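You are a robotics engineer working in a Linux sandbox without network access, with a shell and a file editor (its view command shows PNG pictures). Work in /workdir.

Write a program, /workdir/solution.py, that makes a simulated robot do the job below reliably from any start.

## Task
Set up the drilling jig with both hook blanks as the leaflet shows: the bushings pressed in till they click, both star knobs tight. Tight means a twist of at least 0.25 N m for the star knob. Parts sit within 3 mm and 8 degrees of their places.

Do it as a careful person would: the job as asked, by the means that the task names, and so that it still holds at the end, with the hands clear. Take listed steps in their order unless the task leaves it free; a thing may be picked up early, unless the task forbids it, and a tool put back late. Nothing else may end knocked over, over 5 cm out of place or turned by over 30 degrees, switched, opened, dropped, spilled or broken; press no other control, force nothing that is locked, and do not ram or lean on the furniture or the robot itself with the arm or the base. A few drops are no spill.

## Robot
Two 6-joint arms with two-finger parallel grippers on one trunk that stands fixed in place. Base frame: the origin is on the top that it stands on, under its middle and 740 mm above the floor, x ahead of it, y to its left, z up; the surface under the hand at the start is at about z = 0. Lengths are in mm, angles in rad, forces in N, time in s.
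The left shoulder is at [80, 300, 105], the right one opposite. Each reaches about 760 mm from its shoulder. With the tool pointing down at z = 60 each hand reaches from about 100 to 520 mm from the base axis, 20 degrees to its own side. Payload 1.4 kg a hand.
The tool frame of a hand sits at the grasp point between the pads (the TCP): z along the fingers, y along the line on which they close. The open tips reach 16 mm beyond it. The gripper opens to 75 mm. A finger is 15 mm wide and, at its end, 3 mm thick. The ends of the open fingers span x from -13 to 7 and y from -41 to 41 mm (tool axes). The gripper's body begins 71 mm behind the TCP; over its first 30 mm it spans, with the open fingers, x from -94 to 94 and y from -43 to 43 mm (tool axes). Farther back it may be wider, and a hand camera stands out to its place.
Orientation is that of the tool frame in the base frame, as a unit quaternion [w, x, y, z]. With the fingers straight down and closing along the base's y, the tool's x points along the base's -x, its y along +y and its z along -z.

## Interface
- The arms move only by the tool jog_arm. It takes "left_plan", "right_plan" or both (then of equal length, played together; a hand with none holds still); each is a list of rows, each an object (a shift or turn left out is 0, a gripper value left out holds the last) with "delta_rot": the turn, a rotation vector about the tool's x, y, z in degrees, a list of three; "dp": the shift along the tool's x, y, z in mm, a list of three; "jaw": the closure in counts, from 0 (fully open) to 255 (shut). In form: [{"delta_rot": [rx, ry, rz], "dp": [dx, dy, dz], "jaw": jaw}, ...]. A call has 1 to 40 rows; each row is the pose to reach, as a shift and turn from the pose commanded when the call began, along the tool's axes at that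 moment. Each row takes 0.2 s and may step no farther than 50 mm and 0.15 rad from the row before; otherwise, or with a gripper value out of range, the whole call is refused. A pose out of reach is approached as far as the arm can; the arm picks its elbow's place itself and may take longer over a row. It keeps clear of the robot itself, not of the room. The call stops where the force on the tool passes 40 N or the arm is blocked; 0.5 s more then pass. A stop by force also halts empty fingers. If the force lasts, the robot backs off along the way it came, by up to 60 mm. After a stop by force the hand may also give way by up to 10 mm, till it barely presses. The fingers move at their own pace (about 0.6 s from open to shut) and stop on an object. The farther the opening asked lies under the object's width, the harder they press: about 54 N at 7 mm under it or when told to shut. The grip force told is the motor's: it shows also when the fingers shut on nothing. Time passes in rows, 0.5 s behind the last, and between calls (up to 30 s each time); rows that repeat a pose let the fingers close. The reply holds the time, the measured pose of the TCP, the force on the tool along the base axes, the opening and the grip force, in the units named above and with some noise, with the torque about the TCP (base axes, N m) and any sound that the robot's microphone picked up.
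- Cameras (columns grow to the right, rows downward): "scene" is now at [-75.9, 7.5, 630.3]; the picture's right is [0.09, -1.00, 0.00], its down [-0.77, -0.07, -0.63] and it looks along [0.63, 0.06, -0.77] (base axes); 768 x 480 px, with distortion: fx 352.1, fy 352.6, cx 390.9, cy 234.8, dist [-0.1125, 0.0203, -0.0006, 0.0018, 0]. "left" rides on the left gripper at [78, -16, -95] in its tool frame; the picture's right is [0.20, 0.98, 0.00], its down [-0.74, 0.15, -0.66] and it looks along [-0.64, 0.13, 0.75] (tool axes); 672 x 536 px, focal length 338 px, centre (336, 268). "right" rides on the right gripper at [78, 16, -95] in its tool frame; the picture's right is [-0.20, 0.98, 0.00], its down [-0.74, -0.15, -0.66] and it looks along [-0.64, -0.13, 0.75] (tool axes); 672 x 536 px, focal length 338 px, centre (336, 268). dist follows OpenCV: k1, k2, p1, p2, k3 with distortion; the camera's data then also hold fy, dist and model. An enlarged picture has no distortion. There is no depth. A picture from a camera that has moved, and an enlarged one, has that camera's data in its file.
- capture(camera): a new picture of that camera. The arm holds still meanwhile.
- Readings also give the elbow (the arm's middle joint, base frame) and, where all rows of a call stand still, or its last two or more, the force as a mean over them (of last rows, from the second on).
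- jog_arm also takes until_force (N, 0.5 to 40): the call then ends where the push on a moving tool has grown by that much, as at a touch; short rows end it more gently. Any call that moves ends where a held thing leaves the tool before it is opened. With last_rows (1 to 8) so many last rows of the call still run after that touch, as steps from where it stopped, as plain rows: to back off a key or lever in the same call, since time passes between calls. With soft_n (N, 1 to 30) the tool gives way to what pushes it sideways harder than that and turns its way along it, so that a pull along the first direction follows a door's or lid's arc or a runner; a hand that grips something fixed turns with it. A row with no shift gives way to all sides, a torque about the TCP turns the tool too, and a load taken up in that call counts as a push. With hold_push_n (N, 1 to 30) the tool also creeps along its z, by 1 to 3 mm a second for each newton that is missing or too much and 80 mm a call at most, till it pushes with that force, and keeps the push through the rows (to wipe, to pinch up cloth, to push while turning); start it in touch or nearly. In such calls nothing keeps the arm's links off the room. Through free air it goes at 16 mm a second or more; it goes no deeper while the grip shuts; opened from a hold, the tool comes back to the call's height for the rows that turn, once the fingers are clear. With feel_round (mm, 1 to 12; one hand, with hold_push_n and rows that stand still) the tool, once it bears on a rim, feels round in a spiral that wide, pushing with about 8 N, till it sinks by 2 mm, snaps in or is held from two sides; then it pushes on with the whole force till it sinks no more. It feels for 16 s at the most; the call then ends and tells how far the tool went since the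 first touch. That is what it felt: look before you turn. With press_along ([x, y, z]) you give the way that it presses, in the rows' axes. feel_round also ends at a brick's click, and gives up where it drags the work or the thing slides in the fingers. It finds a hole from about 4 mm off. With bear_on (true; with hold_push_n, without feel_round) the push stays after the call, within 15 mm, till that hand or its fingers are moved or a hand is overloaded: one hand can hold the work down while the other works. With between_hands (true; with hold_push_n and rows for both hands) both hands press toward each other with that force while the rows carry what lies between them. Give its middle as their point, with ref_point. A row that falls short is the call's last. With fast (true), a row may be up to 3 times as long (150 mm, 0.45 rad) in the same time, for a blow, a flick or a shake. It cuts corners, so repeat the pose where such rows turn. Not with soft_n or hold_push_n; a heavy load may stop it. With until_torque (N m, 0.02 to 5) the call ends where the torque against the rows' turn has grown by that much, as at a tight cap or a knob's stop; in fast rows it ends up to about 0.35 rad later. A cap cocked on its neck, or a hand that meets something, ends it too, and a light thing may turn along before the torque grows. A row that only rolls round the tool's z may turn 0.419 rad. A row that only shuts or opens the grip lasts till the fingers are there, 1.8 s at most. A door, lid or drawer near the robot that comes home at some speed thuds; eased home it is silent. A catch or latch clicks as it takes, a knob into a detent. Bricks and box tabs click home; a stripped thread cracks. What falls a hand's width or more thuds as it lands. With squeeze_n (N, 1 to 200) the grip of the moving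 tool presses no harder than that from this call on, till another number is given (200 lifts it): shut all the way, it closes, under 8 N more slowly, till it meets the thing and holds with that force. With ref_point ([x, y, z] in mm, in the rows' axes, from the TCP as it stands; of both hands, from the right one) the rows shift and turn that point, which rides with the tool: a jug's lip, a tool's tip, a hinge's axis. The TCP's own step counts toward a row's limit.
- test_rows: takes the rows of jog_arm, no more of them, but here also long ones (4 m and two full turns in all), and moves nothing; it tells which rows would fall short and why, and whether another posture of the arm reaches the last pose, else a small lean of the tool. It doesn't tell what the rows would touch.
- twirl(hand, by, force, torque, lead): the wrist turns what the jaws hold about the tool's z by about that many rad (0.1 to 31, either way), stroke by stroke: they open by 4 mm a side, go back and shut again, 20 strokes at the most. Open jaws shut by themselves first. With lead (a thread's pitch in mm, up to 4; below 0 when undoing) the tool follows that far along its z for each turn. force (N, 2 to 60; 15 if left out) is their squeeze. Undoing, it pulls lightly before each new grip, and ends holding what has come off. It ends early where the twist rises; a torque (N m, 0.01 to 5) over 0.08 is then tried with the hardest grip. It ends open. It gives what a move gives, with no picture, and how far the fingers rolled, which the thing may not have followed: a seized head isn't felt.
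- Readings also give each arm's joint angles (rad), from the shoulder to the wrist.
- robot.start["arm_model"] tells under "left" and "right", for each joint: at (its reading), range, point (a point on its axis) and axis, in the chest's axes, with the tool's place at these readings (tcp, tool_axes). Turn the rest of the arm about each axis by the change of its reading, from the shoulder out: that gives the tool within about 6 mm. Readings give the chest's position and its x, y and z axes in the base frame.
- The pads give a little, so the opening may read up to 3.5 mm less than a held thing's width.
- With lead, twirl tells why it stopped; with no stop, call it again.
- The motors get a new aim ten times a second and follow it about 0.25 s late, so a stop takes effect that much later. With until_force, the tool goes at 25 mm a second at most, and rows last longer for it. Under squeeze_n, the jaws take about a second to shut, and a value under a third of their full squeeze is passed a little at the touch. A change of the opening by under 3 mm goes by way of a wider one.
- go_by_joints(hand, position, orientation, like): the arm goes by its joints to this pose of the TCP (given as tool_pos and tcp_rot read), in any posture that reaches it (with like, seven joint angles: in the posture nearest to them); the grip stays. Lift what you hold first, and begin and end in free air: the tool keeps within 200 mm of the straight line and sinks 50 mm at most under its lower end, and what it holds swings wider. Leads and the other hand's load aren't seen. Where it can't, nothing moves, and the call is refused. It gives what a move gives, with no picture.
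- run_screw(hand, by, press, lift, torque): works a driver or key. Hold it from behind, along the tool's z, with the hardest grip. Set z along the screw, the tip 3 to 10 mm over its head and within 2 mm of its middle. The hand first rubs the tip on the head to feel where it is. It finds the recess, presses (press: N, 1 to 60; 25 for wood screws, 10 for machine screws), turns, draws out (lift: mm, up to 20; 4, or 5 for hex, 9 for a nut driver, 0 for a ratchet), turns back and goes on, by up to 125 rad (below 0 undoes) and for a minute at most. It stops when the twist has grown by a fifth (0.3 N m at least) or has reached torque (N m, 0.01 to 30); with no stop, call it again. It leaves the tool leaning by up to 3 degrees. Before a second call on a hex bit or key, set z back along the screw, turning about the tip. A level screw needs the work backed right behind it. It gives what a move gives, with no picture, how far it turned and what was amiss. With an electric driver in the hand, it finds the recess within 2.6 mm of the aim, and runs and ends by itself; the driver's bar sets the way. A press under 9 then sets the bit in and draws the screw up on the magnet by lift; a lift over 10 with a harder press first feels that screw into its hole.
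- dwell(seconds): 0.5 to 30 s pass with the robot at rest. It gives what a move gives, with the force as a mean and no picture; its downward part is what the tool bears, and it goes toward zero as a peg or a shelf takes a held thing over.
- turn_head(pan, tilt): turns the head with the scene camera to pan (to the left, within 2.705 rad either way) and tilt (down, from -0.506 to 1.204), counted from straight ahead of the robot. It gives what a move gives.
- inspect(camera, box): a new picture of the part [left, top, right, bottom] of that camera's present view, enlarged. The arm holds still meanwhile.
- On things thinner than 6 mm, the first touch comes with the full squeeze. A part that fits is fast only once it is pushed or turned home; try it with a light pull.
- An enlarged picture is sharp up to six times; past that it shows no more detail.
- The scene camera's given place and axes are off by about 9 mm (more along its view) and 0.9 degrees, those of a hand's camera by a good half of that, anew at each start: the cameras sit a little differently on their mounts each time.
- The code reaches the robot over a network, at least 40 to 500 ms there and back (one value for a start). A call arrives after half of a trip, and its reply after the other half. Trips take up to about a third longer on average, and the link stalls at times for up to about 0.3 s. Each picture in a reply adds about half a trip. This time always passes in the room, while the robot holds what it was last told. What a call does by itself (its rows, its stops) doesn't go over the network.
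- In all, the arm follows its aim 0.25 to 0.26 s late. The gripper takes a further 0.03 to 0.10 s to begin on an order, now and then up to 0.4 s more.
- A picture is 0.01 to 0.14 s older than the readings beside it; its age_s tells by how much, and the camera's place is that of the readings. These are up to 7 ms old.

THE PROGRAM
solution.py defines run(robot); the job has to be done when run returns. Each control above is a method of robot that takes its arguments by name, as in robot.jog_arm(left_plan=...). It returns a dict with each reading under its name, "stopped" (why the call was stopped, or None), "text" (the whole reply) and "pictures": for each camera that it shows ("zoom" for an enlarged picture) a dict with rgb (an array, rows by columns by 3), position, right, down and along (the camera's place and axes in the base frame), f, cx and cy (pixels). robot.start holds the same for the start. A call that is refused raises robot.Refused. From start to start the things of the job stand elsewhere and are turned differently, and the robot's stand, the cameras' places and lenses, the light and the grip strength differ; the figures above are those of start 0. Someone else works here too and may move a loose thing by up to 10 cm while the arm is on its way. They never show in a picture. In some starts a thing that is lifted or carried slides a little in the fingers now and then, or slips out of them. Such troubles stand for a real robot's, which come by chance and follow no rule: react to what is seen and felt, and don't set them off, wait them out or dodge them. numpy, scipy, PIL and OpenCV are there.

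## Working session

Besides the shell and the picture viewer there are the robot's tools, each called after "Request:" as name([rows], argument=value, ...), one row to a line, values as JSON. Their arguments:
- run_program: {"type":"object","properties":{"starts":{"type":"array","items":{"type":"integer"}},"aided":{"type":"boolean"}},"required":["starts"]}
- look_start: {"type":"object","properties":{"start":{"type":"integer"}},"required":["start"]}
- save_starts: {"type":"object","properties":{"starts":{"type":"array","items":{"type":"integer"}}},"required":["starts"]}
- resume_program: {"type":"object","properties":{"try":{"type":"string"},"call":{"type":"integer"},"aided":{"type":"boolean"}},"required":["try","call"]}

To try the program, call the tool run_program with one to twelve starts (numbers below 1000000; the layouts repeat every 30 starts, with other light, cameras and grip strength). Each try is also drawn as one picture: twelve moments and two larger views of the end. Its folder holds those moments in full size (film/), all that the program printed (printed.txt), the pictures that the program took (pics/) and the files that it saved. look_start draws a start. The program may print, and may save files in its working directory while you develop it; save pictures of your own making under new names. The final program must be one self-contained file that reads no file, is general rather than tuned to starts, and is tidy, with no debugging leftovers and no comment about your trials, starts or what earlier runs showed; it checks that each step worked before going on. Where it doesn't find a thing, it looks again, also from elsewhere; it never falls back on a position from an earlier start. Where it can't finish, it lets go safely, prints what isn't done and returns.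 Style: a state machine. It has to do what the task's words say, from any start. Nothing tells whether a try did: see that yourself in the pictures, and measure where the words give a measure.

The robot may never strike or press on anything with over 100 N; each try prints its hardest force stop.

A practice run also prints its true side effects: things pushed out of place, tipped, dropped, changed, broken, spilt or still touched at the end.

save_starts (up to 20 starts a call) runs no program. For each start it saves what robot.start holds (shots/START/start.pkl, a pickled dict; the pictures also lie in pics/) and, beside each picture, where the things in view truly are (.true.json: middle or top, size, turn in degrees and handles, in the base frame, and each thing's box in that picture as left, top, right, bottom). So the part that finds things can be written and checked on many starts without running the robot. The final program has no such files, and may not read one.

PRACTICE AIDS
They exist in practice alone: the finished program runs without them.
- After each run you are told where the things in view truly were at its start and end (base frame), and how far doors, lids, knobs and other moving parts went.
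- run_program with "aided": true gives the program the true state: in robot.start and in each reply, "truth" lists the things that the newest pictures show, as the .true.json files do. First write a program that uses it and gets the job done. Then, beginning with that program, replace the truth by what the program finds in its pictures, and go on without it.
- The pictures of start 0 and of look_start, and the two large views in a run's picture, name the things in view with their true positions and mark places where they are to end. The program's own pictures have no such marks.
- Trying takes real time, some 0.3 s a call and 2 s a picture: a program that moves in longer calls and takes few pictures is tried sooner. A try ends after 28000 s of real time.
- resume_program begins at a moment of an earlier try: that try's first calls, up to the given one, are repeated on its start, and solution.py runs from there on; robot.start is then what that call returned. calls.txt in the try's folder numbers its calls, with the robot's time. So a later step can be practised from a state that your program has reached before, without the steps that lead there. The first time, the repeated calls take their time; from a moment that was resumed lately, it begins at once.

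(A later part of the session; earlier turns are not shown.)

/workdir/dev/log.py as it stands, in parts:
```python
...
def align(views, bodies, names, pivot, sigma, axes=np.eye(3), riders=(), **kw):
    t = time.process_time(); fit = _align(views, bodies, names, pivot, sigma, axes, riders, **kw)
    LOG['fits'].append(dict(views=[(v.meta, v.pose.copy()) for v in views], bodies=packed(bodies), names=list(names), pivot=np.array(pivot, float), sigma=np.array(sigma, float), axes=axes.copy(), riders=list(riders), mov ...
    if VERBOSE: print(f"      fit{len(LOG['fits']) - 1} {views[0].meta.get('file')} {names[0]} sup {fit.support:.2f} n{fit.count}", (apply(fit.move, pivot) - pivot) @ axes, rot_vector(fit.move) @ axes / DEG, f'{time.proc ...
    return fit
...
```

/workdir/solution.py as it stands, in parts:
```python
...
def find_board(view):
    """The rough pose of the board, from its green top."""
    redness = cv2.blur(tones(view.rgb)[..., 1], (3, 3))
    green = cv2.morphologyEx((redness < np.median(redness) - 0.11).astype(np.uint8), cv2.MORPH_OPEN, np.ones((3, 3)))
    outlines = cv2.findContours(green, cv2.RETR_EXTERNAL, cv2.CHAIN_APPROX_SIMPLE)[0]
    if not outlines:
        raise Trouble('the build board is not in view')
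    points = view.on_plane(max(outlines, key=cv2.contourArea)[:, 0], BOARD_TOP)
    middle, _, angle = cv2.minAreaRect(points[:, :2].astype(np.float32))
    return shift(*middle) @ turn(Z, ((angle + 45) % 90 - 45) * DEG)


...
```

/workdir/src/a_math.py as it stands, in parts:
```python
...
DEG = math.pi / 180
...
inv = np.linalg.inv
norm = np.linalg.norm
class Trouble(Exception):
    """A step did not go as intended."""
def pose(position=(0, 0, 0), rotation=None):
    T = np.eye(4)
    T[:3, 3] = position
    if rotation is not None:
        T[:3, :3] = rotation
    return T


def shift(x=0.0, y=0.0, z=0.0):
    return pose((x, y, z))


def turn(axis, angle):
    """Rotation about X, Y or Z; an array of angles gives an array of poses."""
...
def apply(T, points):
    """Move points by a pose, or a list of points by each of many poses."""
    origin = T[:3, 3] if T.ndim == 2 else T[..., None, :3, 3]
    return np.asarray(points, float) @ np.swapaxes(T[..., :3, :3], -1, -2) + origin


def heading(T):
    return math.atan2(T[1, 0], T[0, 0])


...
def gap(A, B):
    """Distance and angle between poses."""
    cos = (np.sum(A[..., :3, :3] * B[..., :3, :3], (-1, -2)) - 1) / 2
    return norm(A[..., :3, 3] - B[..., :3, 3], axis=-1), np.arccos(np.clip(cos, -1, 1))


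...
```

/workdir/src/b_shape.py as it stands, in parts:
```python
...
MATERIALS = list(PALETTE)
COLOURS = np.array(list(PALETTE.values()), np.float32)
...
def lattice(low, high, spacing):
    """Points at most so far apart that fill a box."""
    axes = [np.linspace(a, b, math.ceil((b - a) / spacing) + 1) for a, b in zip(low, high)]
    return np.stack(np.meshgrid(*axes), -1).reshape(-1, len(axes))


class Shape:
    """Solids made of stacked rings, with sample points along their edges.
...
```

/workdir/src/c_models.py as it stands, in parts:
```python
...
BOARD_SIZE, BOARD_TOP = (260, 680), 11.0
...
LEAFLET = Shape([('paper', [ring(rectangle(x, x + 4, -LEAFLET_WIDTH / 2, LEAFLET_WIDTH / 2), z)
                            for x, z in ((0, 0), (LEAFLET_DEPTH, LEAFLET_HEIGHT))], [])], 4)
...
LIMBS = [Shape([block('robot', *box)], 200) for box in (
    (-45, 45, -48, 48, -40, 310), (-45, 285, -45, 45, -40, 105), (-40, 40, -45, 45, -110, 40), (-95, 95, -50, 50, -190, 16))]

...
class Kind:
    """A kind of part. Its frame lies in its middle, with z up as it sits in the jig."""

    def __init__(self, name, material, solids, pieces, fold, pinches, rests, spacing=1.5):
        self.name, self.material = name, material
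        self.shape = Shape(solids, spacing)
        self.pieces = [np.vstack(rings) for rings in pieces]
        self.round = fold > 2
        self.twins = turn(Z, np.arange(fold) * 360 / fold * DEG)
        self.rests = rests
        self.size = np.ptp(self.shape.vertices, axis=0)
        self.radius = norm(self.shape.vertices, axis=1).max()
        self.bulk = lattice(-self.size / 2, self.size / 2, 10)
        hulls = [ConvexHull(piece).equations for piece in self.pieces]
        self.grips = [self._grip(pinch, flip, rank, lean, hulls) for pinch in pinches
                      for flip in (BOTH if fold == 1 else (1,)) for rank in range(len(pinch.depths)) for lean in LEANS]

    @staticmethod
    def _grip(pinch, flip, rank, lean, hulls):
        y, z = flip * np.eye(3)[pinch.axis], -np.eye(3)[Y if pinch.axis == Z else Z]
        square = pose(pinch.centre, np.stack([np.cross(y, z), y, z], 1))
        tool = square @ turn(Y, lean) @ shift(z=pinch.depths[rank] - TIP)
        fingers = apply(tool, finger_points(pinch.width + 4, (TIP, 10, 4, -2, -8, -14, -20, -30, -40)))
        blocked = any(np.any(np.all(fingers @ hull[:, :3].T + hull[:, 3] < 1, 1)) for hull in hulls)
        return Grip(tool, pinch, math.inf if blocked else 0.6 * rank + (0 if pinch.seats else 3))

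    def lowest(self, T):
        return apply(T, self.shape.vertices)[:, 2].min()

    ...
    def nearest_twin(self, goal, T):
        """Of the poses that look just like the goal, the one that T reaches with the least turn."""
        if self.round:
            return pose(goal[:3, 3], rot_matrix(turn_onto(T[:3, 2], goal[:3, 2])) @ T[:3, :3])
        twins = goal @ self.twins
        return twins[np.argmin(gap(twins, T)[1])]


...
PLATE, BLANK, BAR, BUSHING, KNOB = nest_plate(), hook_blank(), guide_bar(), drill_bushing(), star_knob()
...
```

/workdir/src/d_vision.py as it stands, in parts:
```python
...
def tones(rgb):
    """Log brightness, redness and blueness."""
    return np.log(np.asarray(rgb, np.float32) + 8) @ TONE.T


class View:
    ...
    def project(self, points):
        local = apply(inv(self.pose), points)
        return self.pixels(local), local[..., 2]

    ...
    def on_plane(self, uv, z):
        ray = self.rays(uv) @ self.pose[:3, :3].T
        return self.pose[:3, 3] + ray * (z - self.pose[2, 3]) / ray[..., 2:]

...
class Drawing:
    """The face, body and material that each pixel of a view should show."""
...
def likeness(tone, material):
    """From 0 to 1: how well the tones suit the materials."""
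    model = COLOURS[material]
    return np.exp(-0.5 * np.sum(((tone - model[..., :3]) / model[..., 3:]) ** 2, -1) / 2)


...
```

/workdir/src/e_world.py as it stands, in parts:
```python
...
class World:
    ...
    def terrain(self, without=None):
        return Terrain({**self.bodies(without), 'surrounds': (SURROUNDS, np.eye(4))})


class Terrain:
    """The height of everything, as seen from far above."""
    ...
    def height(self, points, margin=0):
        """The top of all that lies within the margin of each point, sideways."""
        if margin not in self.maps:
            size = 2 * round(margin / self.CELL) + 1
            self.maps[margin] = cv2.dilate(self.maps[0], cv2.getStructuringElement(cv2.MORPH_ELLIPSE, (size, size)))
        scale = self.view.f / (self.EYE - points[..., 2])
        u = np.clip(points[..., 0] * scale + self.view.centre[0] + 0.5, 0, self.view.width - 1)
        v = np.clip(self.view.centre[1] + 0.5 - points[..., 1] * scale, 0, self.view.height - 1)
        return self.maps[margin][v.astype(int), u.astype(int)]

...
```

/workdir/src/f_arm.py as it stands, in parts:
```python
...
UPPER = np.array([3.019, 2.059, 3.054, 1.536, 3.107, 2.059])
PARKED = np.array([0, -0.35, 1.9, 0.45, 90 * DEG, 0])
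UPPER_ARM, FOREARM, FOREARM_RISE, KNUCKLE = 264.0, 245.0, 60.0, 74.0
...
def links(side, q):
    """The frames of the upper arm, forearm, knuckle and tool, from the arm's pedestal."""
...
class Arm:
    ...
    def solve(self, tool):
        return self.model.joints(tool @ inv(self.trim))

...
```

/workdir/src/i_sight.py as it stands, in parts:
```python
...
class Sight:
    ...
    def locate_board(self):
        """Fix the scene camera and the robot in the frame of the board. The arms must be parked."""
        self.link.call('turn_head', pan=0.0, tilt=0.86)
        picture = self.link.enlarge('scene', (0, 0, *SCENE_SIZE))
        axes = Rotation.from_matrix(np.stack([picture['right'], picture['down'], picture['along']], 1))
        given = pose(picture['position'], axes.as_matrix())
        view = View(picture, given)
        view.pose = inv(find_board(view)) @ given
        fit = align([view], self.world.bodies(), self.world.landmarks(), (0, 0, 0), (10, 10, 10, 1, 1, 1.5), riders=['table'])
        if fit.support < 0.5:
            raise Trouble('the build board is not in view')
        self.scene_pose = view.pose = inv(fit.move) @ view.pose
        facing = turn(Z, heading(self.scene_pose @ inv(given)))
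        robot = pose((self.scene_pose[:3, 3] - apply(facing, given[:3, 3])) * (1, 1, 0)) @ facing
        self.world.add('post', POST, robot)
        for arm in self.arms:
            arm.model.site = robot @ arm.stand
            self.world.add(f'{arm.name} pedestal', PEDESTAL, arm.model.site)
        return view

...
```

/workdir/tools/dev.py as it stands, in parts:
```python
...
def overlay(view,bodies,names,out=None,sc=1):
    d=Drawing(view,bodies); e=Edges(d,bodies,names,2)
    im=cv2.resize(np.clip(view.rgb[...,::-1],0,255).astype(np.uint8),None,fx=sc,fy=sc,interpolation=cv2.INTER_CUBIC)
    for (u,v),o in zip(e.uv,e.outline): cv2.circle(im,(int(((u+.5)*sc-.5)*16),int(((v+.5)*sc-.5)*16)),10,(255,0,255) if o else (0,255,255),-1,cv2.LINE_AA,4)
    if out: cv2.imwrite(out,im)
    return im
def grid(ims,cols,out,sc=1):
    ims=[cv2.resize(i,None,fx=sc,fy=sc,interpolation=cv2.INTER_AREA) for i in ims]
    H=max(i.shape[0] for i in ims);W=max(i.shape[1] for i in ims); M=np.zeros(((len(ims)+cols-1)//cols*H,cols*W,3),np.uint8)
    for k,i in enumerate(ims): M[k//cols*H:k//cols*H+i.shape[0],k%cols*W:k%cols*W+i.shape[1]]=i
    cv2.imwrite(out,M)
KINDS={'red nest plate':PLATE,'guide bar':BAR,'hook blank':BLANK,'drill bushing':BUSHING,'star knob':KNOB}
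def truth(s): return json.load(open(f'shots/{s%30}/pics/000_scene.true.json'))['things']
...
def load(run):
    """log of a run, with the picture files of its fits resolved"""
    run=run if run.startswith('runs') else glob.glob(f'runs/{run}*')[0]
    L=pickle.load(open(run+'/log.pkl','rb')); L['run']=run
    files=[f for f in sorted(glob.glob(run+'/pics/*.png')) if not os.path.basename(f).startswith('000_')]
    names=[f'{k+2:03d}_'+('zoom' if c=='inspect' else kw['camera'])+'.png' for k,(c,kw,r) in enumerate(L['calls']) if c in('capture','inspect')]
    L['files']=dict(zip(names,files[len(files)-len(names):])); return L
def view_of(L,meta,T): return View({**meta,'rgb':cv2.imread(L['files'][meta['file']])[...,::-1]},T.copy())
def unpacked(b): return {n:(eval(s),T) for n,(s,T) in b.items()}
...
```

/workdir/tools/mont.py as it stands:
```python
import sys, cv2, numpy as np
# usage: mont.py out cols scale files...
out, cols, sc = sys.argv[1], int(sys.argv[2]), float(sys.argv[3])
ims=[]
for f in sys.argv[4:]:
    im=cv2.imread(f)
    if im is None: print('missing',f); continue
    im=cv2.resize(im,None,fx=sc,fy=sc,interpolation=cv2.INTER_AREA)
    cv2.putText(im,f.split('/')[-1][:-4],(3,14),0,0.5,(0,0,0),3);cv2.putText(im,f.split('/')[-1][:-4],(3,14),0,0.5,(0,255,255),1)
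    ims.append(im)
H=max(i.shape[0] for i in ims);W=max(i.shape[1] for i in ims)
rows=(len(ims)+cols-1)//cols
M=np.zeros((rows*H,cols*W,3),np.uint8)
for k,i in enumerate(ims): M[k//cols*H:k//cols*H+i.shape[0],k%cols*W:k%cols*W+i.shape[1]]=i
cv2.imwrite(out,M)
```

View /tmp/m.png

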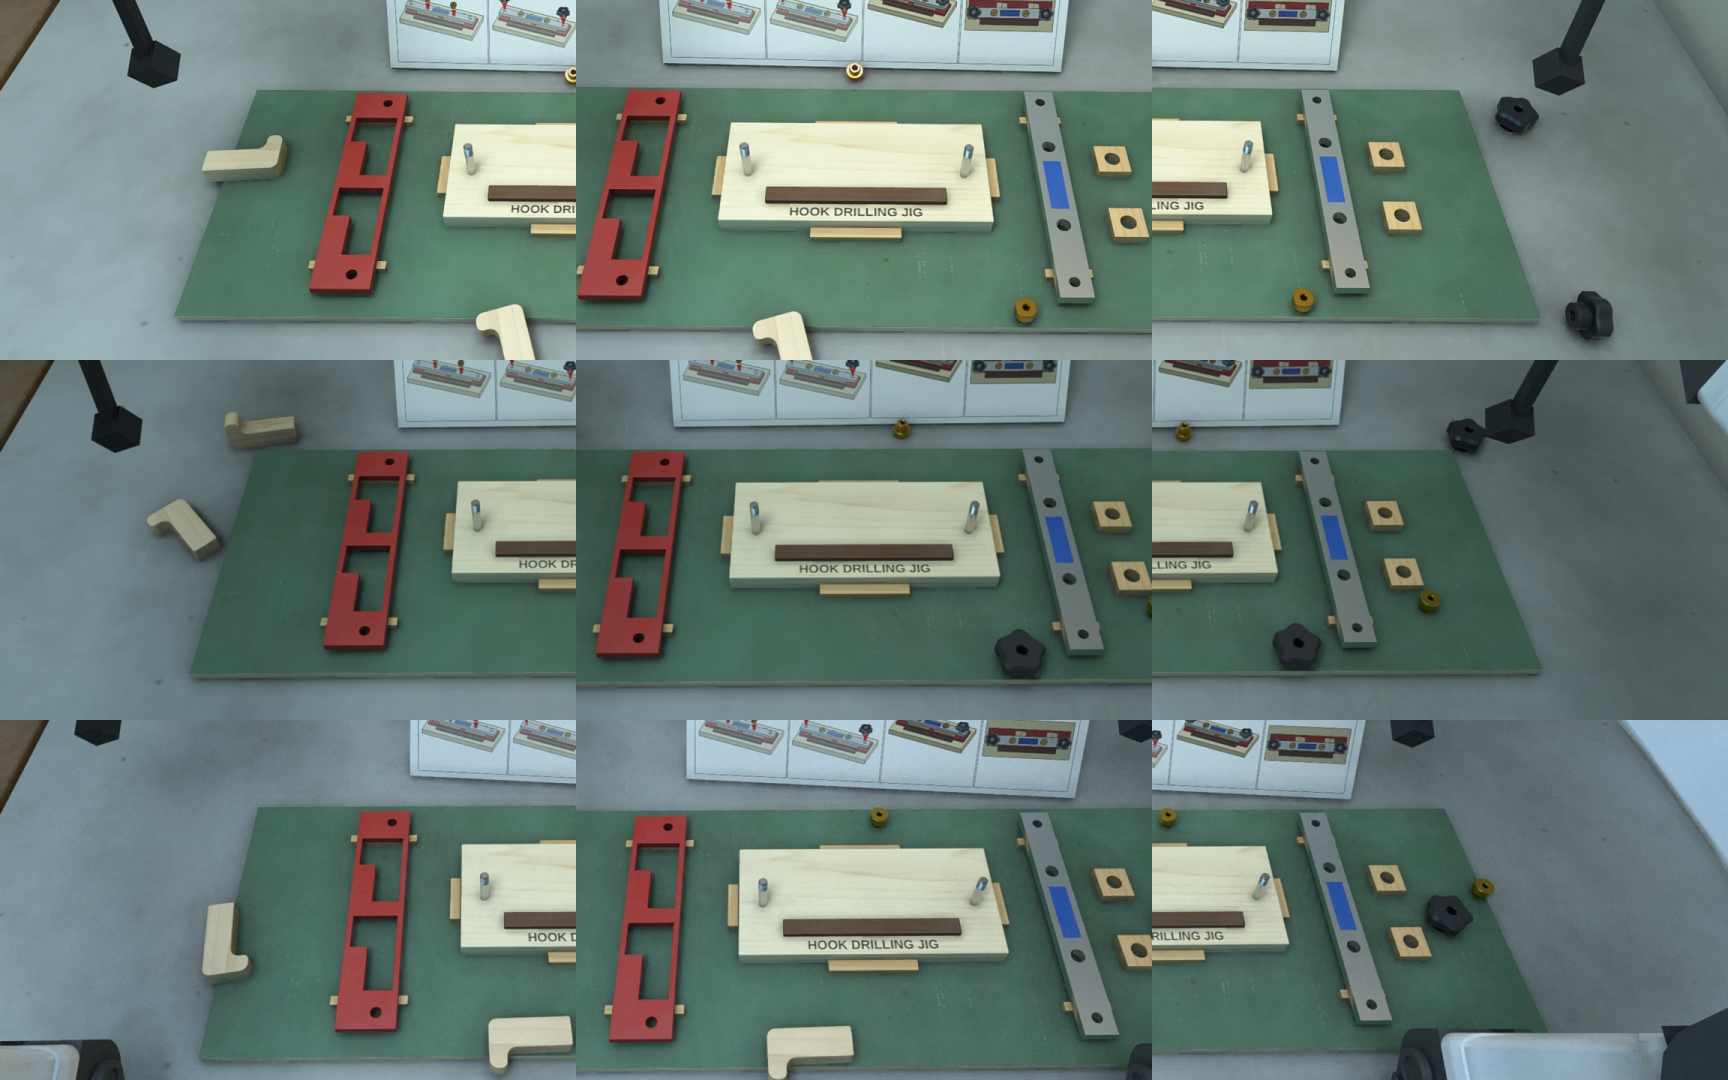

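```bash
cd /workdir; cat > /tmp/s.py <<'E'
exec(open('/workdir/tools/dev.py').read())
cam=np.array([-76,7,630.])
for q in ([0,-.35,1.9,.45],[0,-.35,1.9,0],[0,-.35,1.6,0],[0,-.5,1.7,0],[0,-.5,1.9,-.3],[0,-.7,1.9,0],[0,-.7,2.2,-.3],[0,-1,2.3,-.2],[0,-1,2.0,0]):
    q=np.r_[q,90*DEG,0]; fr=[shift(60,300,105)@T for T in links(1,q)]
    P=apply(fr[-1],[(92,0,-95),(0,0,16)]); K=apply(fr[1],[(0,0,-40),(285,0,-40)])
    print(q[:4],'tool',fr[-1][:3,3],'elbow',fr[1][:3,3],'shadow',[(cam+(p-cam)*cam[2]/(cam[2]-p[2]))[:2].round() for p in [*P,*K]])
E
python /tmp/s.py
```

```text
[ 0.   -0.35  1.9   0.45] tool [433.37 300.   278.07] elbow [-10.53 300.   352.99] shadow [array([536., 473.]), array([844., 522.]), array([ 56., 589.]), array([635., 600.])]
[ 0.   -0.35  1.9   0.  ] tool [474.34 300.   379.08] elbow [-10.53 300.   352.99] shadow [array([759., 542.]), array([1348.,  744.]), array([ 56., 589.]), array([635., 600.])]
[ 0.   -0.35  1.6   0.  ] tool [444.97 300.   521.2 ] elbow [-10.53 300.   352.99] shadow [array([1205.,  824.]), array([3180., 1786.]), array([ 80., 593.]), array([900., 827.])]
[ 0.  -0.5  1.7  0. ] tool [399.95 300.   527.45] elbow [-46.57 300.   336.68] shadow [array([1114.,  836.]), array([3120., 1915.]), array([  8., 565.]), array([782., 819.])]
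[ 0.  -0.5  1.9 -0.3] tool [418.78 300.   507.24] elbow [-46.57 300.   336.68] shadow [array([1073.,  752.]), array([2700., 1605.]), array([ -7., 562.]), array([627., 656.])]
[ 0.  -0.7  1.9  0. ] tool [356.45 300.   497.68] elbow [-90.07 300.   306.92] shadow [array([865., 738.]), array([2152., 1466.]), array([-75., 519.]), array([576., 725.])]
[ 0.  -0.7  2.2 -0.3] tool [389.98 300.   430.16] elbow [-90.07 300.   306.92] shadow [array([733., 584.]), array([1485.,  958.]), array([-96., 516.]), array([426., 545.])]
[ 0.  -1.   2.3 -0.2] tool [311.99 300.   440.78] elbow [-142.15  300.    247.64] shadow [array([616., 594.]), array([1317., 1021.]), array([-159.,  446.]), array([325., 543.])]
[ 0. -1.  2.  0.] tool [257.57 300.   523.31] elbow [-142.15  300.    247.64] shadow [array([736., 791.]), array([2154., 1890.]), array([-143.,  451.]), array([394., 711.])]
```

```bash
cd /workdir; python - <<'E'
import re
def sub(f,a,b,c=1):
    s=open(f).read(); assert s.count(a)>=1,(f,a); open(f,'w').write(s.replace(a,b,c))
sub('src/f_arm.py',"PARKED = np.array([0, -0.35, 1.9, 0.45, 90 * DEG, 0])","PARKED = np.array([0, -0.35, 1.9, 0, 90 * DEG, 0])")
sub('src/c_models.py',"(-95, 95, -50, 50, -190, 16))]","(-95, 110, -50, 50, -190, 16))]")
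E
cat > src/h_find.py <<'E'

# ---------------------------------------------------------------------------
# Finding things whose place is not yet known
# ---------------------------------------------------------------------------

LARGE_SURFACES = [MATERIALS.index(name) for name in ('table', 'board', 'base')]
SCREENS = [MATERIALS.index(name) for name in ('unknown', 'robot', 'finger', 'paper')]


def find_board(view):
    """The rough pose of the board, from its green top."""
    redness = cv2.blur(tones(view.rgb)[..., 1], (3, 3))
    green = cv2.morphologyEx((redness < np.median(redness) - 0.11).astype(np.uint8), cv2.MORPH_OPEN, np.ones((3, 3)))
    outlines = cv2.findContours(green, cv2.RETR_EXTERNAL, cv2.CHAIN_APPROX_SIMPLE)[0]
    if not outlines:
        raise Trouble('the build board is not in view')
    points = view.on_plane(max(outlines, key=cv2.contourArea)[:, 0], BOARD_TOP)
    middle, _, angle = cv2.minAreaRect(points[:, :2].astype(np.float32))
    return shift(*middle) @ turn(Z, ((angle + 45) % 90 - 45) * DEG)


def find_leaflet(view, bodies):
    """The pose of the leaflet, which stands somewhere behind the board."""
    guesses = [shift(167, y) for y in range(-160, 161, 40)]
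    fits = [align([view], {**bodies, 'leaflet': (LEAFLET, T)}, ['leaflet'], T[:3, 3], (8, 16, 0.1, 0.1, 0.1, 3))
            for T in guesses]
    fit, guess = max(zip(fits, guesses), key=lambda pair: pair[0].support)
    if fit.support < 0.6:
        raise Trouble('the leaflet is not in view')
    return fit.move @ guess


def evened_tones(view, material):
    """The tones of a view, less its colour cast and the slow changes of light across it."""
    tone = tones(view.rgb)
    v, u = np.nonzero(np.isin(material[::6, ::6], LARGE_SURFACES))
    if len(u) < 200:
        return tone
    excess = tone[6 * v, 6 * u] - COLOURS[material[6 * v, 6 * u], :3]
    tone, excess = tone - np.median(excess, 0), excess - np.median(excess, 0)

    def powers(u, v):
        u, v = np.broadcast_arrays(2 * u / view.width - 1, 2 * v / view.height - 1)
        return np.stack([u * 0 + 1, u, v, u * u, u * v, v * v], -1).astype(np.float32)

    terms, light = powers(6 * u, 6 * v), np.zeros((6, 3))
    for _ in range(4):
        weight = 1 / (1 + np.sum(((excess - terms @ light) / (0.12, 0.05, 0.05)) ** 2, 1, keepdims=True)) ** 2
        light = np.linalg.solve(terms.T @ (weight * terms) + 10 * np.eye(6), terms.T @ (weight * excess))
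    return tone - powers(np.arange(view.width), np.arange(view.height)[:, None]) @ light.astype(np.float32)


@dataclass
class Find:
    pose: np.ndarray
    score: float


class Finder:
    """Finds the loose parts that a view shows in front of the given bodies."""

    def __init__(self, view, bodies, terrain):
        self.view, self.bodies, self.terrain = view, bodies, terrain
        drawing = Drawing(view, bodies)
        material = drawing.materials[drawing.face]
        self.tone = evened_tones(view, material)
        play = np.ones((2 * round(2 * view.f * np.median(drawing.nearness)) + 3,) * 2, np.uint8)
        self.known = np.zeros(material.shape, np.float32)
        for number in np.setdiff1d(material, SCREENS):
            near = cv2.dilate((material == number).astype(np.uint8), play) > 0
            self.known[near] = np.maximum(self.known[near], likeness(self.tone[near], number))
        self.open = cv2.dilate(np.isin(material, SCREENS).astype(np.uint8), play) == 0

    def clues(self, kind):
        """From -1 to 1 for each pixel: whether it suits the kind of part rather than what is known."""
        ratio = (likeness(self.tone, MATERIALS.index(kind.material)) + 0.02) / (self.known + 0.02)
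        return (np.clip(np.log(ratio), -1, 1) * self.open).astype(np.float32)

    def finds(self, kind, near=None, within=math.inf):
        """All the parts of a kind, the surest first."""
        clues = self.clues(kind)
        blobs = cv2.morphologyEx((clues > 0.4).astype(np.uint8), cv2.MORPH_OPEN, np.ones((3, 3)))
        count, labels, stats, middles = cv2.connectedComponentsWithStats(blobs)
        finds = []
        for k in 1 + np.argsort(-stats[1:, cv2.CC_STAT_AREA])[:6]:
            place = self.ground(middles[k], kind.size[Z] / 2)
            scale = self.view.f / self.view.project(place)[1]
            fresh = all(norm(find.pose[:3, 3] - place) > 0.8 * kind.radius for find in finds)
            if fresh and (near is None or norm(place - near) < within) and stats[k, cv2.CC_STAT_AREA] > 0.15 * kind.area * scale ** 2:
                tries = [self.fitted(kind, T, clues, labels == k) for T in self.guesses(kind, place, clues)]
                finds.append(max(tries, key=lambda find: find.score))
        return sorted(finds, key=lambda find: -find.score)

    def ground(self, uv, height):
        """Where the ray through a pixel comes within so high of the terrain."""
        points = np.array([self.view.on_plane(uv, z + height) for z in np.arange(70, -1, -1.0)])
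        return points[np.argmax(np.r_[points[:-1, 2] - height <= self.terrain.height(points[:-1], -6) + 0.5, True])]

    def silhouette(self, kind, T, corner, size, scale):
        mask = np.zeros(size, np.float32)
        for piece in kind.marks:
            uv = (self.view.project(apply(T, piece))[0] - corner + 0.5) * scale - 0.5
            cv2.fillConvexPoly(mask, cv2.convexHull((16 * uv).astype(np.int32)), 1, shift=4)
        return mask

    def guesses(self, kind, place, clues, count=4):
        """The few unlike poses near a place whose silhouettes cover the most clues."""
        middle, depth = self.view.project(place)
        reach = kind.radius * self.view.f / depth * 1.25
        scale, half = min(30 / reach, 1.0), round(min(30, reach))
        corner = middle - 2 * half / scale
        warp = np.column_stack([np.eye(2) * scale, -(corner - 0.5) * scale - 0.5])
        patch = cv2.warpAffine(cv2.blur(clues, (math.ceil(1 / scale) | 1,) * 2), warp, (4 * half, 4 * half))
        ranked = []
        for attitude, odds in kind.attitudes:
            T = shift(*self.view.on_plane(middle, place[2] - kind.size[Z] / 2 - kind.lowest(attitude))) @ attitude
            mask = self.silhouette(kind, T, middle - half / scale, (2 * half, 2 * half), scale)
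            _, covered, _, spot = cv2.minMaxLoc(cv2.matchTemplate(patch, mask, cv2.TM_CCORR))
            T[:3, 3] = self.view.on_plane(middle + (np.array(spot) - half) / scale, T[2, 3])
            ranked.append((covered * odds, T))
        guesses = []
        for _, T in sorted(ranked, key=lambda pair: -pair[0]):
            if len(guesses) < count and all(gap(kind.nearest_twin(other, T), T)[1] > 35 * DEG for other in guesses):
                guesses.append(T)
        return guesses

    def fitted(self, kind, T, clues, blob):
        bodies = {**self.bodies, 'part': (kind.shape, T)}
        slant = min(10, 200 / kind.radius)
        fit = align([self.view], bodies, ['part'], T[:3, 3], (2, 2, 2, slant, slant, 0.7 * slant))
        T = self.rested(kind, fit.move @ T)
        drawn = self.silhouette(kind, T, 0, clues.shape, 1) > 0
        agreement = np.sum(drawn * (clues + 1) / 2 * self.open) / max(np.sum((drawn | blob) * self.open), 1)
        return Find(T, fit.support * agreement)

    def rested(self, kind, T):
        """Slide a pose along its line of sight till the part rests on the terrain."""
        sight = T[:3, 3] - self.view.pose[:3, 3]
        moves = np.arange(-15, 15, 0.25)[:, None] * sight / sight[2]
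        room = self.terrain.room(apply(T, kind.shape.points[::3]) + moves[:, None], -3, 0)
        return shift(*moves[np.argmin(np.abs(room))]) @ T
E
python - <<'E'
def sub(f,a,b,c=1):
    s=open(f).read(); assert s.count(a)>=1,(f,a); open(f,'w').write(s.replace(a,b,c))
sub('/workdir/src/e_world.py','''        """The top of all that lies within the margin of each point, sideways."""
        if margin not in self.maps:
            size = 2 * round(margin / self.CELL) + 1
            self.maps[margin] = cv2.dilate(self.maps[0], cv2.getStructuringElement(cv2.MORPH_ELLIPSE, (size, size)))''','''        """The highest ground within the margin of each point, sideways; the lowest for a margin below zero."""
        if margin not in self.maps:
            disc = cv2.getStructuringElement(cv2.MORPH_ELLIPSE, (2 * round(abs(margin) / self.CELL) + 1,) * 2)
            self.maps[margin] = (cv2.dilate if margin > 0 else cv2.erode)(self.maps[0], disc)''')
f='/workdir/src/c_models.py'
sub(f,"def __init__(self, name, material, solids, pieces, fold, pinches, rests, spacing=1.5):\n        self.name, self.material = name, material\n        self.shape = Shape(solids, spacing)\n        self.pieces = [np.vstack(rings) for rings in pieces]",
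"def __init__(self, name, solids, pieces, fold, pinches, rests, spacing=1.5):\n        self.name, self.shape = name, Shape(solids, spacing)\n        self.pieces = [np.vstack(rings) for rings in pieces]\n        # A part is known by the colour of its last solid.\n        self.material, mark, _ = solids[-1]\n        self.marks = self.pieces if len(solids) == 1 else [np.vstack(mark)]\n        self.area = ConvexHull(np.vstack(self.marks)[:, :2]).volume")
sub(f,"        self.bulk = lattice(-self.size / 2, self.size / 2, 10)\n","        self.bulk = lattice(-self.size / 2, self.size / 2, 10)\n        self.attitudes = list(self._attitudes(fold))\n")
sub(f,"    @staticmethod\n    def _grip(","""    def _attitudes(self, fold):
        \"\"\"The ways in which the part may lie, each with its odds.\"\"\"
        if self.round:
            tilts = [turn(Y, tilt * DEG) for tilt in (0, 25, 50, 75, 100, 125, 155, 180)]
        else:
            tilts = [turn(X, tilt * DEG) for tilt in ((0, 90, 180, 270) if len(self.rests) > 1 else (0,))]
        for number, tilt in enumerate(tilts):
            count = max(round(16 * norm(tilt[:2, 2])), 1) if self.round else round(self.radius / 1.5 / fold)
            for yaw in np.arange(count) * 360 / count / (1 if self.round else fold):
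                yield turn(Z, yaw * DEG) @ tilt, 0.95 if number else 1.0

    @staticmethod
    def _grip(""")
for n,m in (('nest plate','red'),('guide bar','steel'),('hook blank','blank'),('drill bushing','brass'),('star knob','black')):
    sub(f,f"Kind('{n}', '{m}', ",f"Kind('{n}', ")
E
cat > tools/survey.py <<'E'
exec(open('/workdir/tools/dev.py').read())
ims=[]; show=len(sys.argv)>1
for r in ([glob.glob(f'runs/01[02]_start{a}')[0] for a in sys.argv[1:]] or sorted(glob.glob('runs/01[02]_*'))):
    L=load(r); b=np.array([o for o in L['truth'] if 'board' in o['name']][0]['centre'])*[1,1,0]
    tr=[o for o in L['truth'] if o['name'] in KINDS]; print(r)
    for meta,T,bod in L['survey']:
        v=view_of(L,meta,T); bodies=unpacked(bod); t0=time.time()
        ter=Terrain({n:x for n,x in bodies.items() if 'limb' not in n}); F=Finder(v,bodies,ter); placed=dict(bodies); names=[]; out=[]
        for name,kind in KINDS.items():
            for f in F.finds(kind):
                o=min((o for o in tr if o['name']==name),key=lambda o:norm(o['centre']-b-f.pose[:3,3]),default=None)
                d=f.pose[:3,3]-(o['centre']-b); tilt=math.degrees(math.acos(np.clip(f.pose[2,2],-1,1)))
                out.append(f"{name.split()[-1][:4]} {f.score:.2f} d{norm(d):.0f}"+(f" t{tilt:.0f}/{o['tilt']}" if tilt>4 or o['tilt'] else '')+('' if kind.round else f" y{(heading(f.pose)/DEG-o['yaw']+180)%360-180:.0f}"))
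                n=f'p{len(names)}'; placed[n]=(kind.shape,f.pose); names.append(n)
        print(f'  {time.time()-t0:.1f}s',' | '.join(out))
        if show:
            ims.append(overlay(v,placed,names) if names else v.rgb[...,::-1].astype(np.uint8))
            c=np.stack([np.maximum(F.clues(KNOB),F.clues(BAR)),np.maximum(F.clues(BUSHING),F.clues(BLANK)),np.maximum(F.clues(PLATE),F.clues(BLANK))],-1); ims.append((c*127+128).astype(np.uint8))
if show: grid(ims[::2]+ims[1::2],3,'/tmp/m.png',.75)
E
python tools/survey.py 9 16
```

```text
runs/012_start9
  1.3s plat 0.51 d9 y-0 | blan 0.86 d1 y-0 | bush 0.81 d4 t118/156 | bush 0.09 d316 t151/156 | bush 0.00 d268 t98/156 | knob 0.27 d687 t74/0
  2.1s plat 0.52 d9 y-0 | bar 0.90 d1 y0 | blan 0.32 d246 t94/10 y168 | bush 0.48 d3 t64/156 | bush 0.21 d47 t73/0 | bush 0.01 d246 t56/156 | knob 0.40 d206 t76/90 | knob 0.11 d220 t71/90
  2.5s bar 0.89 d1 y0 | blan 0.31 d246 t93/10 y168 | bush 0.21 d47 t73/0 | bush 0.15 d241 t67/0 | bush 0.02 d323 t159/0 | knob 0.72 d13 t92/0 | knob 0.65 d5 t40/90 | knob 0.40 d206 t76/90 | knob 0.11 d220 t71/90
runs/012_start16
  2.4s plat 0.45 d1 y-0 | blan 0.90 d1 t90/90 y1 | blan 0.81 d1 y0 | blan 0.00 d277 t90/0 y60 | bush 0.23 d440 t57/180 | bush 0.21 d477 t136/180 | bush 0.20 d482 t69/180 | bush 0.06 d405 t127/180 | bush 0.01 d295 t99/180 | knob 0.23 d490 t130/0 | knob 0.19 d516 t165/0 | knob 0.19 d505 t160/0
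  3.1s plat 0.40 d2 y-0 | bar 0.89 d2 y0 | blan 0.49 d564 t89/90 y-99 | blan 0.38 d556 t88/90 y83 | blan 0.34 d560 t88/90 y83 | bush 0.92 d5 t128/0 | bush 0.88 d1 t81/180 | bush 0.01 d317 t102/180 | bush 0.00 d139 t127/0 | knob 0.86 d1 | knob 0.44 d68 t110/0 | knob 0.14 d102 t71/0
  2.8s bar 0.84 d2 y0 | blan 0.41 d566 t91/90 y83 | blan 0.38 d558 t88/90 y82 | blan 0.36 d560 t89/90 y84 | bush 0.91 d1 | bush 0.87 d1 t78/180 | bush 0.00 d138 t154/0 | bush 0.00 d138 t153/0 | knob 0.88 d1 | knob 0.45 d67 t109/0 | knob 0.15 d101 t71/0
```

View /tmp/m.png

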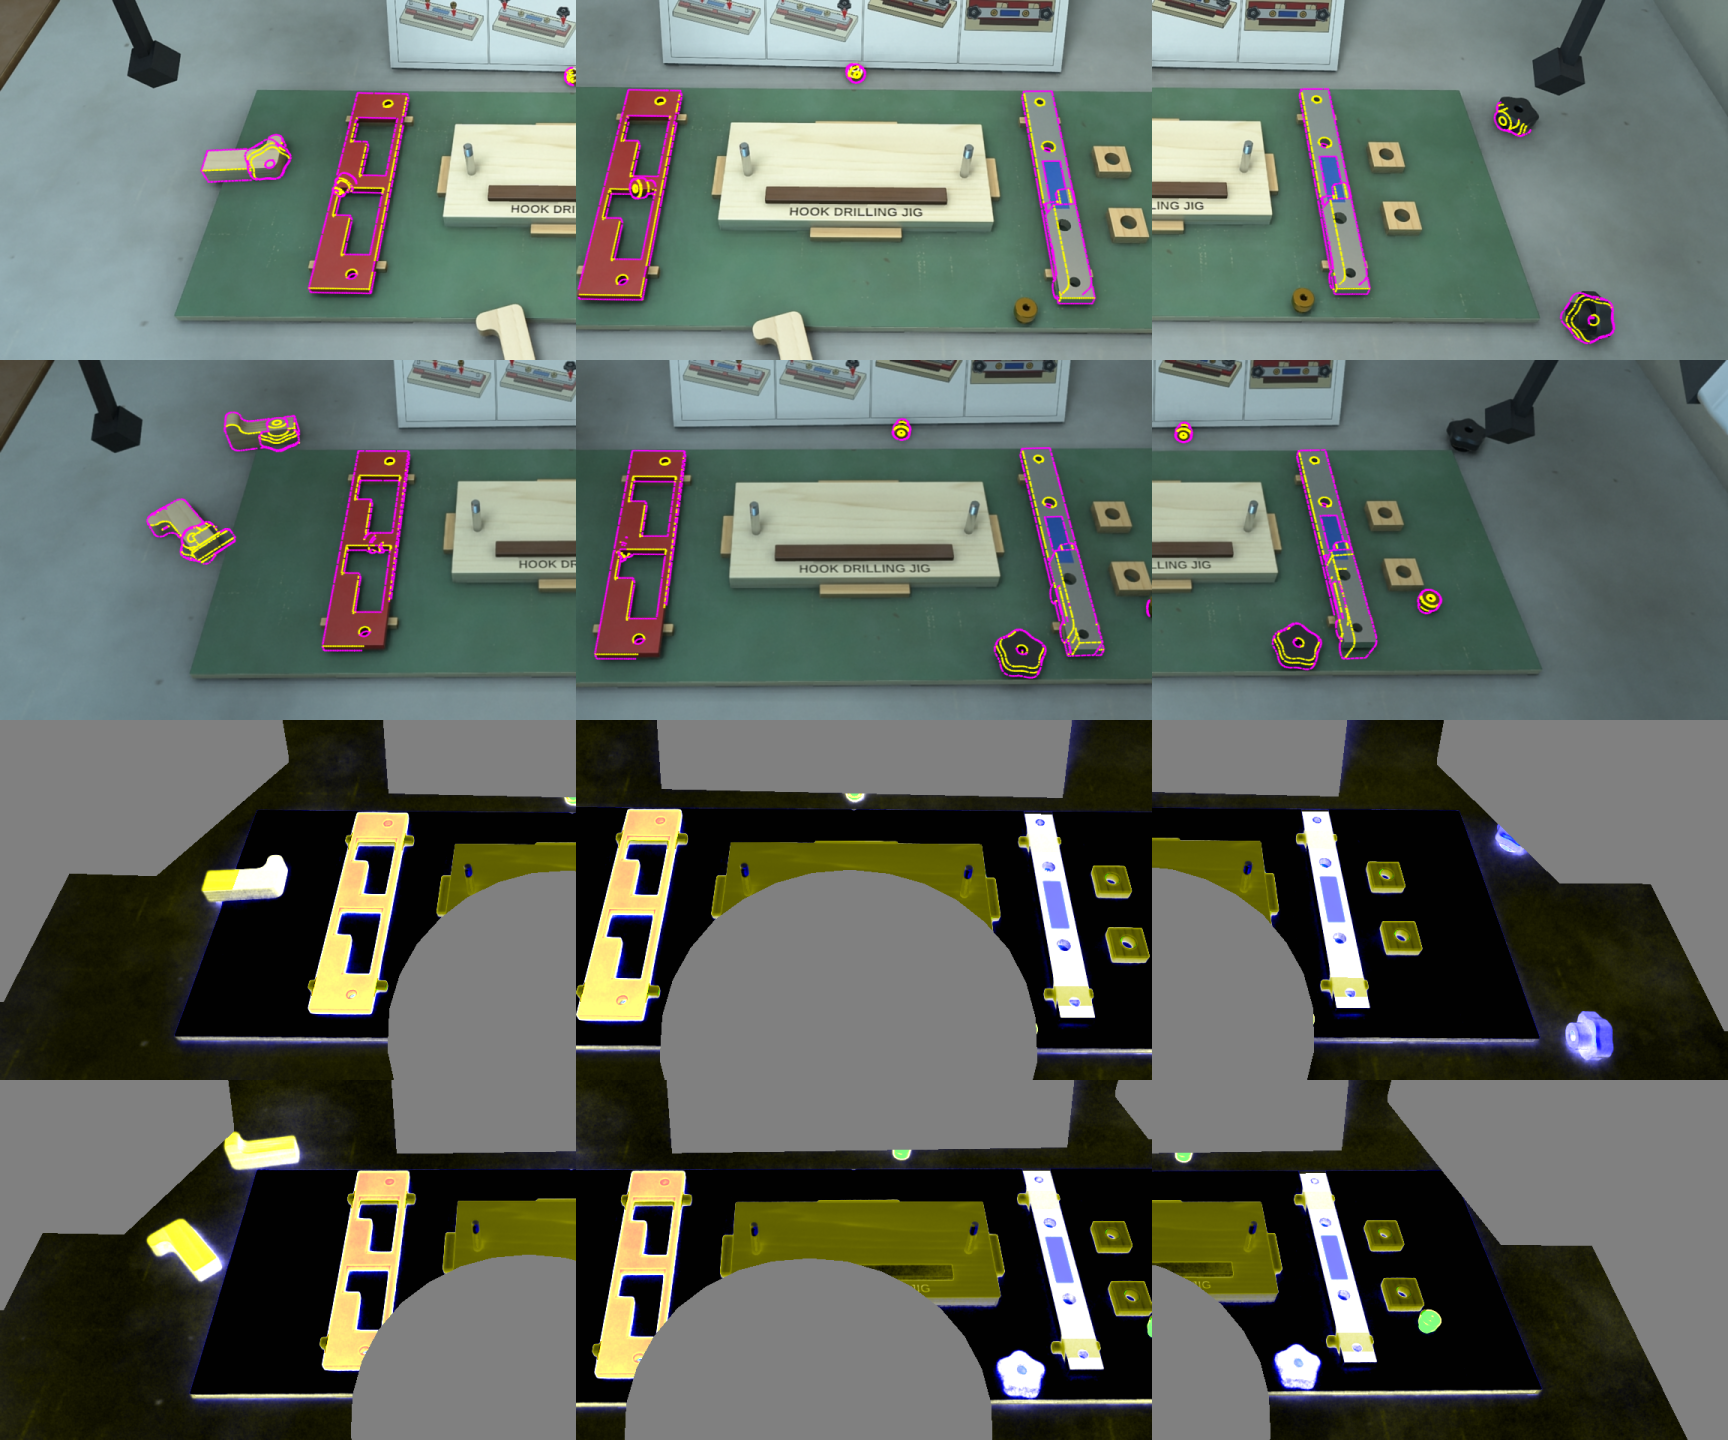

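```bash
cd /workdir; ls runs/012_start14 runs/012_start14/film; python tools/mont.py /tmp/m.png 2 0.9 $(ls runs/012_start14/film/* | tail -1) runs/012_start14/pics/000_scene.png $(ls runs/012_start14/pics/*zoom.png | head -1) runs/012_start14/pics/000_right.png
```

```text
runs/012_start14:
calls.txt
film
film.png
log.pkl
pics
printed.txt
solution.py

runs/012_start14/film:
00_0s.png
01_6s.png
02_6s.png
03_8s.png
04_15s.png
05_15s.png
06_22s.png
07_22s.png
08_31s.png
09_31s.png
10_31s.png
11_32s.png
```

View /tmp/m.png

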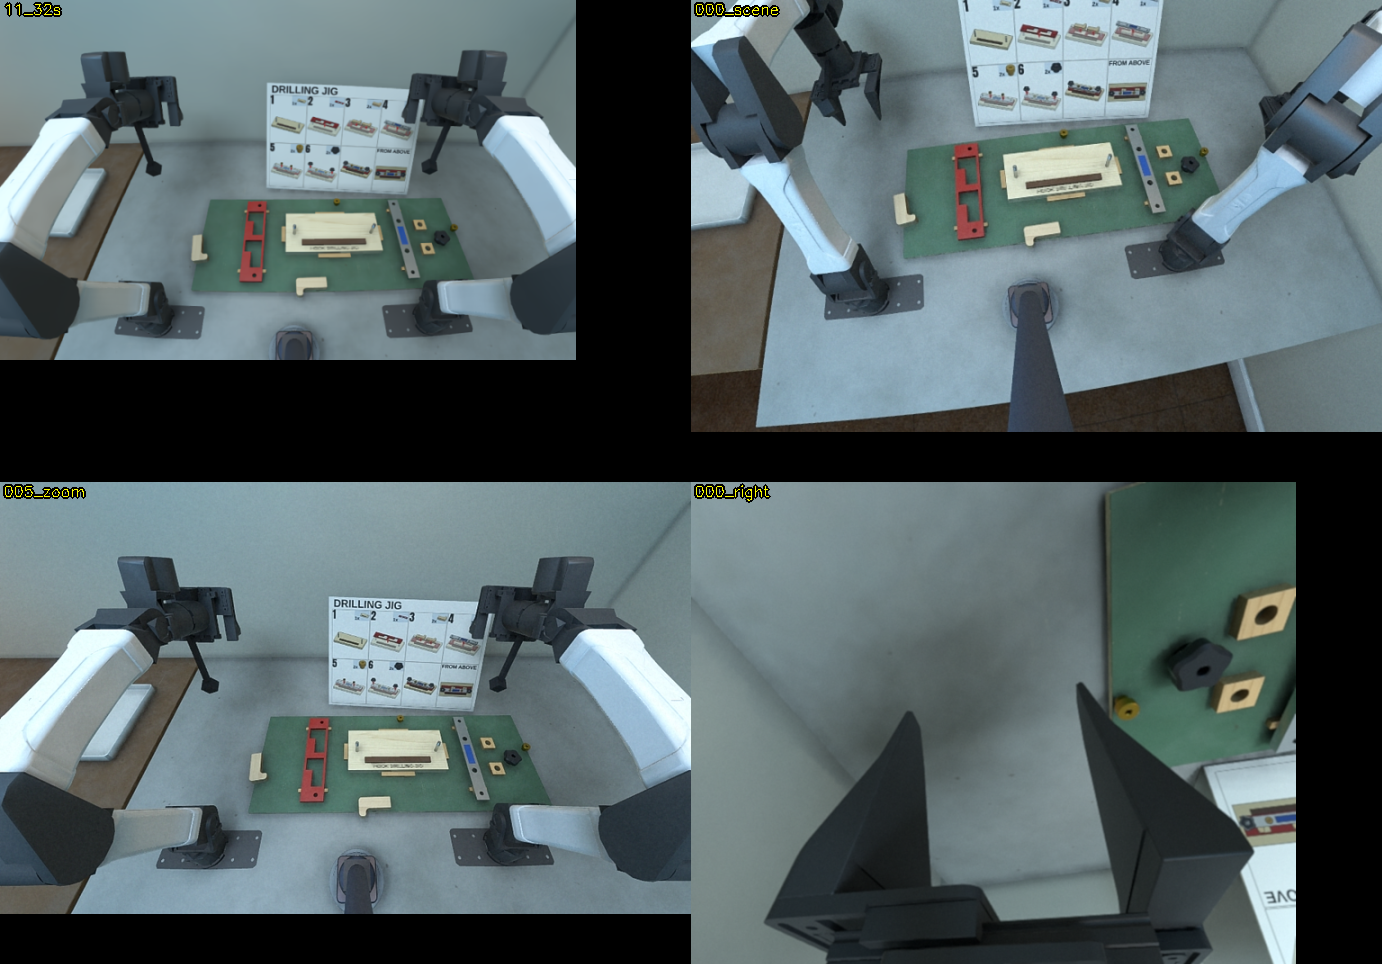

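```bash
cd /workdir; cat > /tmp/s.py <<'E'
exec(open('/workdir/tools/dev.py').read())
L=load('runs/012_start14'); f=L['fits'][0]; v=view_of(L,*f['views'][0]); v.pose=inv(f['move'])@v.pose
post=unpacked(L['survey'][0][2])['post'][1]
print(apply(inv(post),v.on_plane(np.array([(395,425.),(395,408),(365,440),(428,440),(383,479),(412,479)]),0)))
print(apply(inv(post),v.on_plane(np.array([(500,386.),(500,425),(612,425)]),0)))
E
python /tmp/s.py
```

```text
[[ 17.47  -4.03   0.  ]
 [ 44.59  -4.06   0.  ]
 [ -5.1   48.78   0.  ]
 [ -5.12 -62.12   0.  ]
 [-58.59  15.82   0.  ]
 [-58.62 -31.95   0.  ]]
[[  82.47 -208.69    0.  ]
 [  17.48 -194.17    0.  ]
 [  17.49 -397.68    0.  ]]
```

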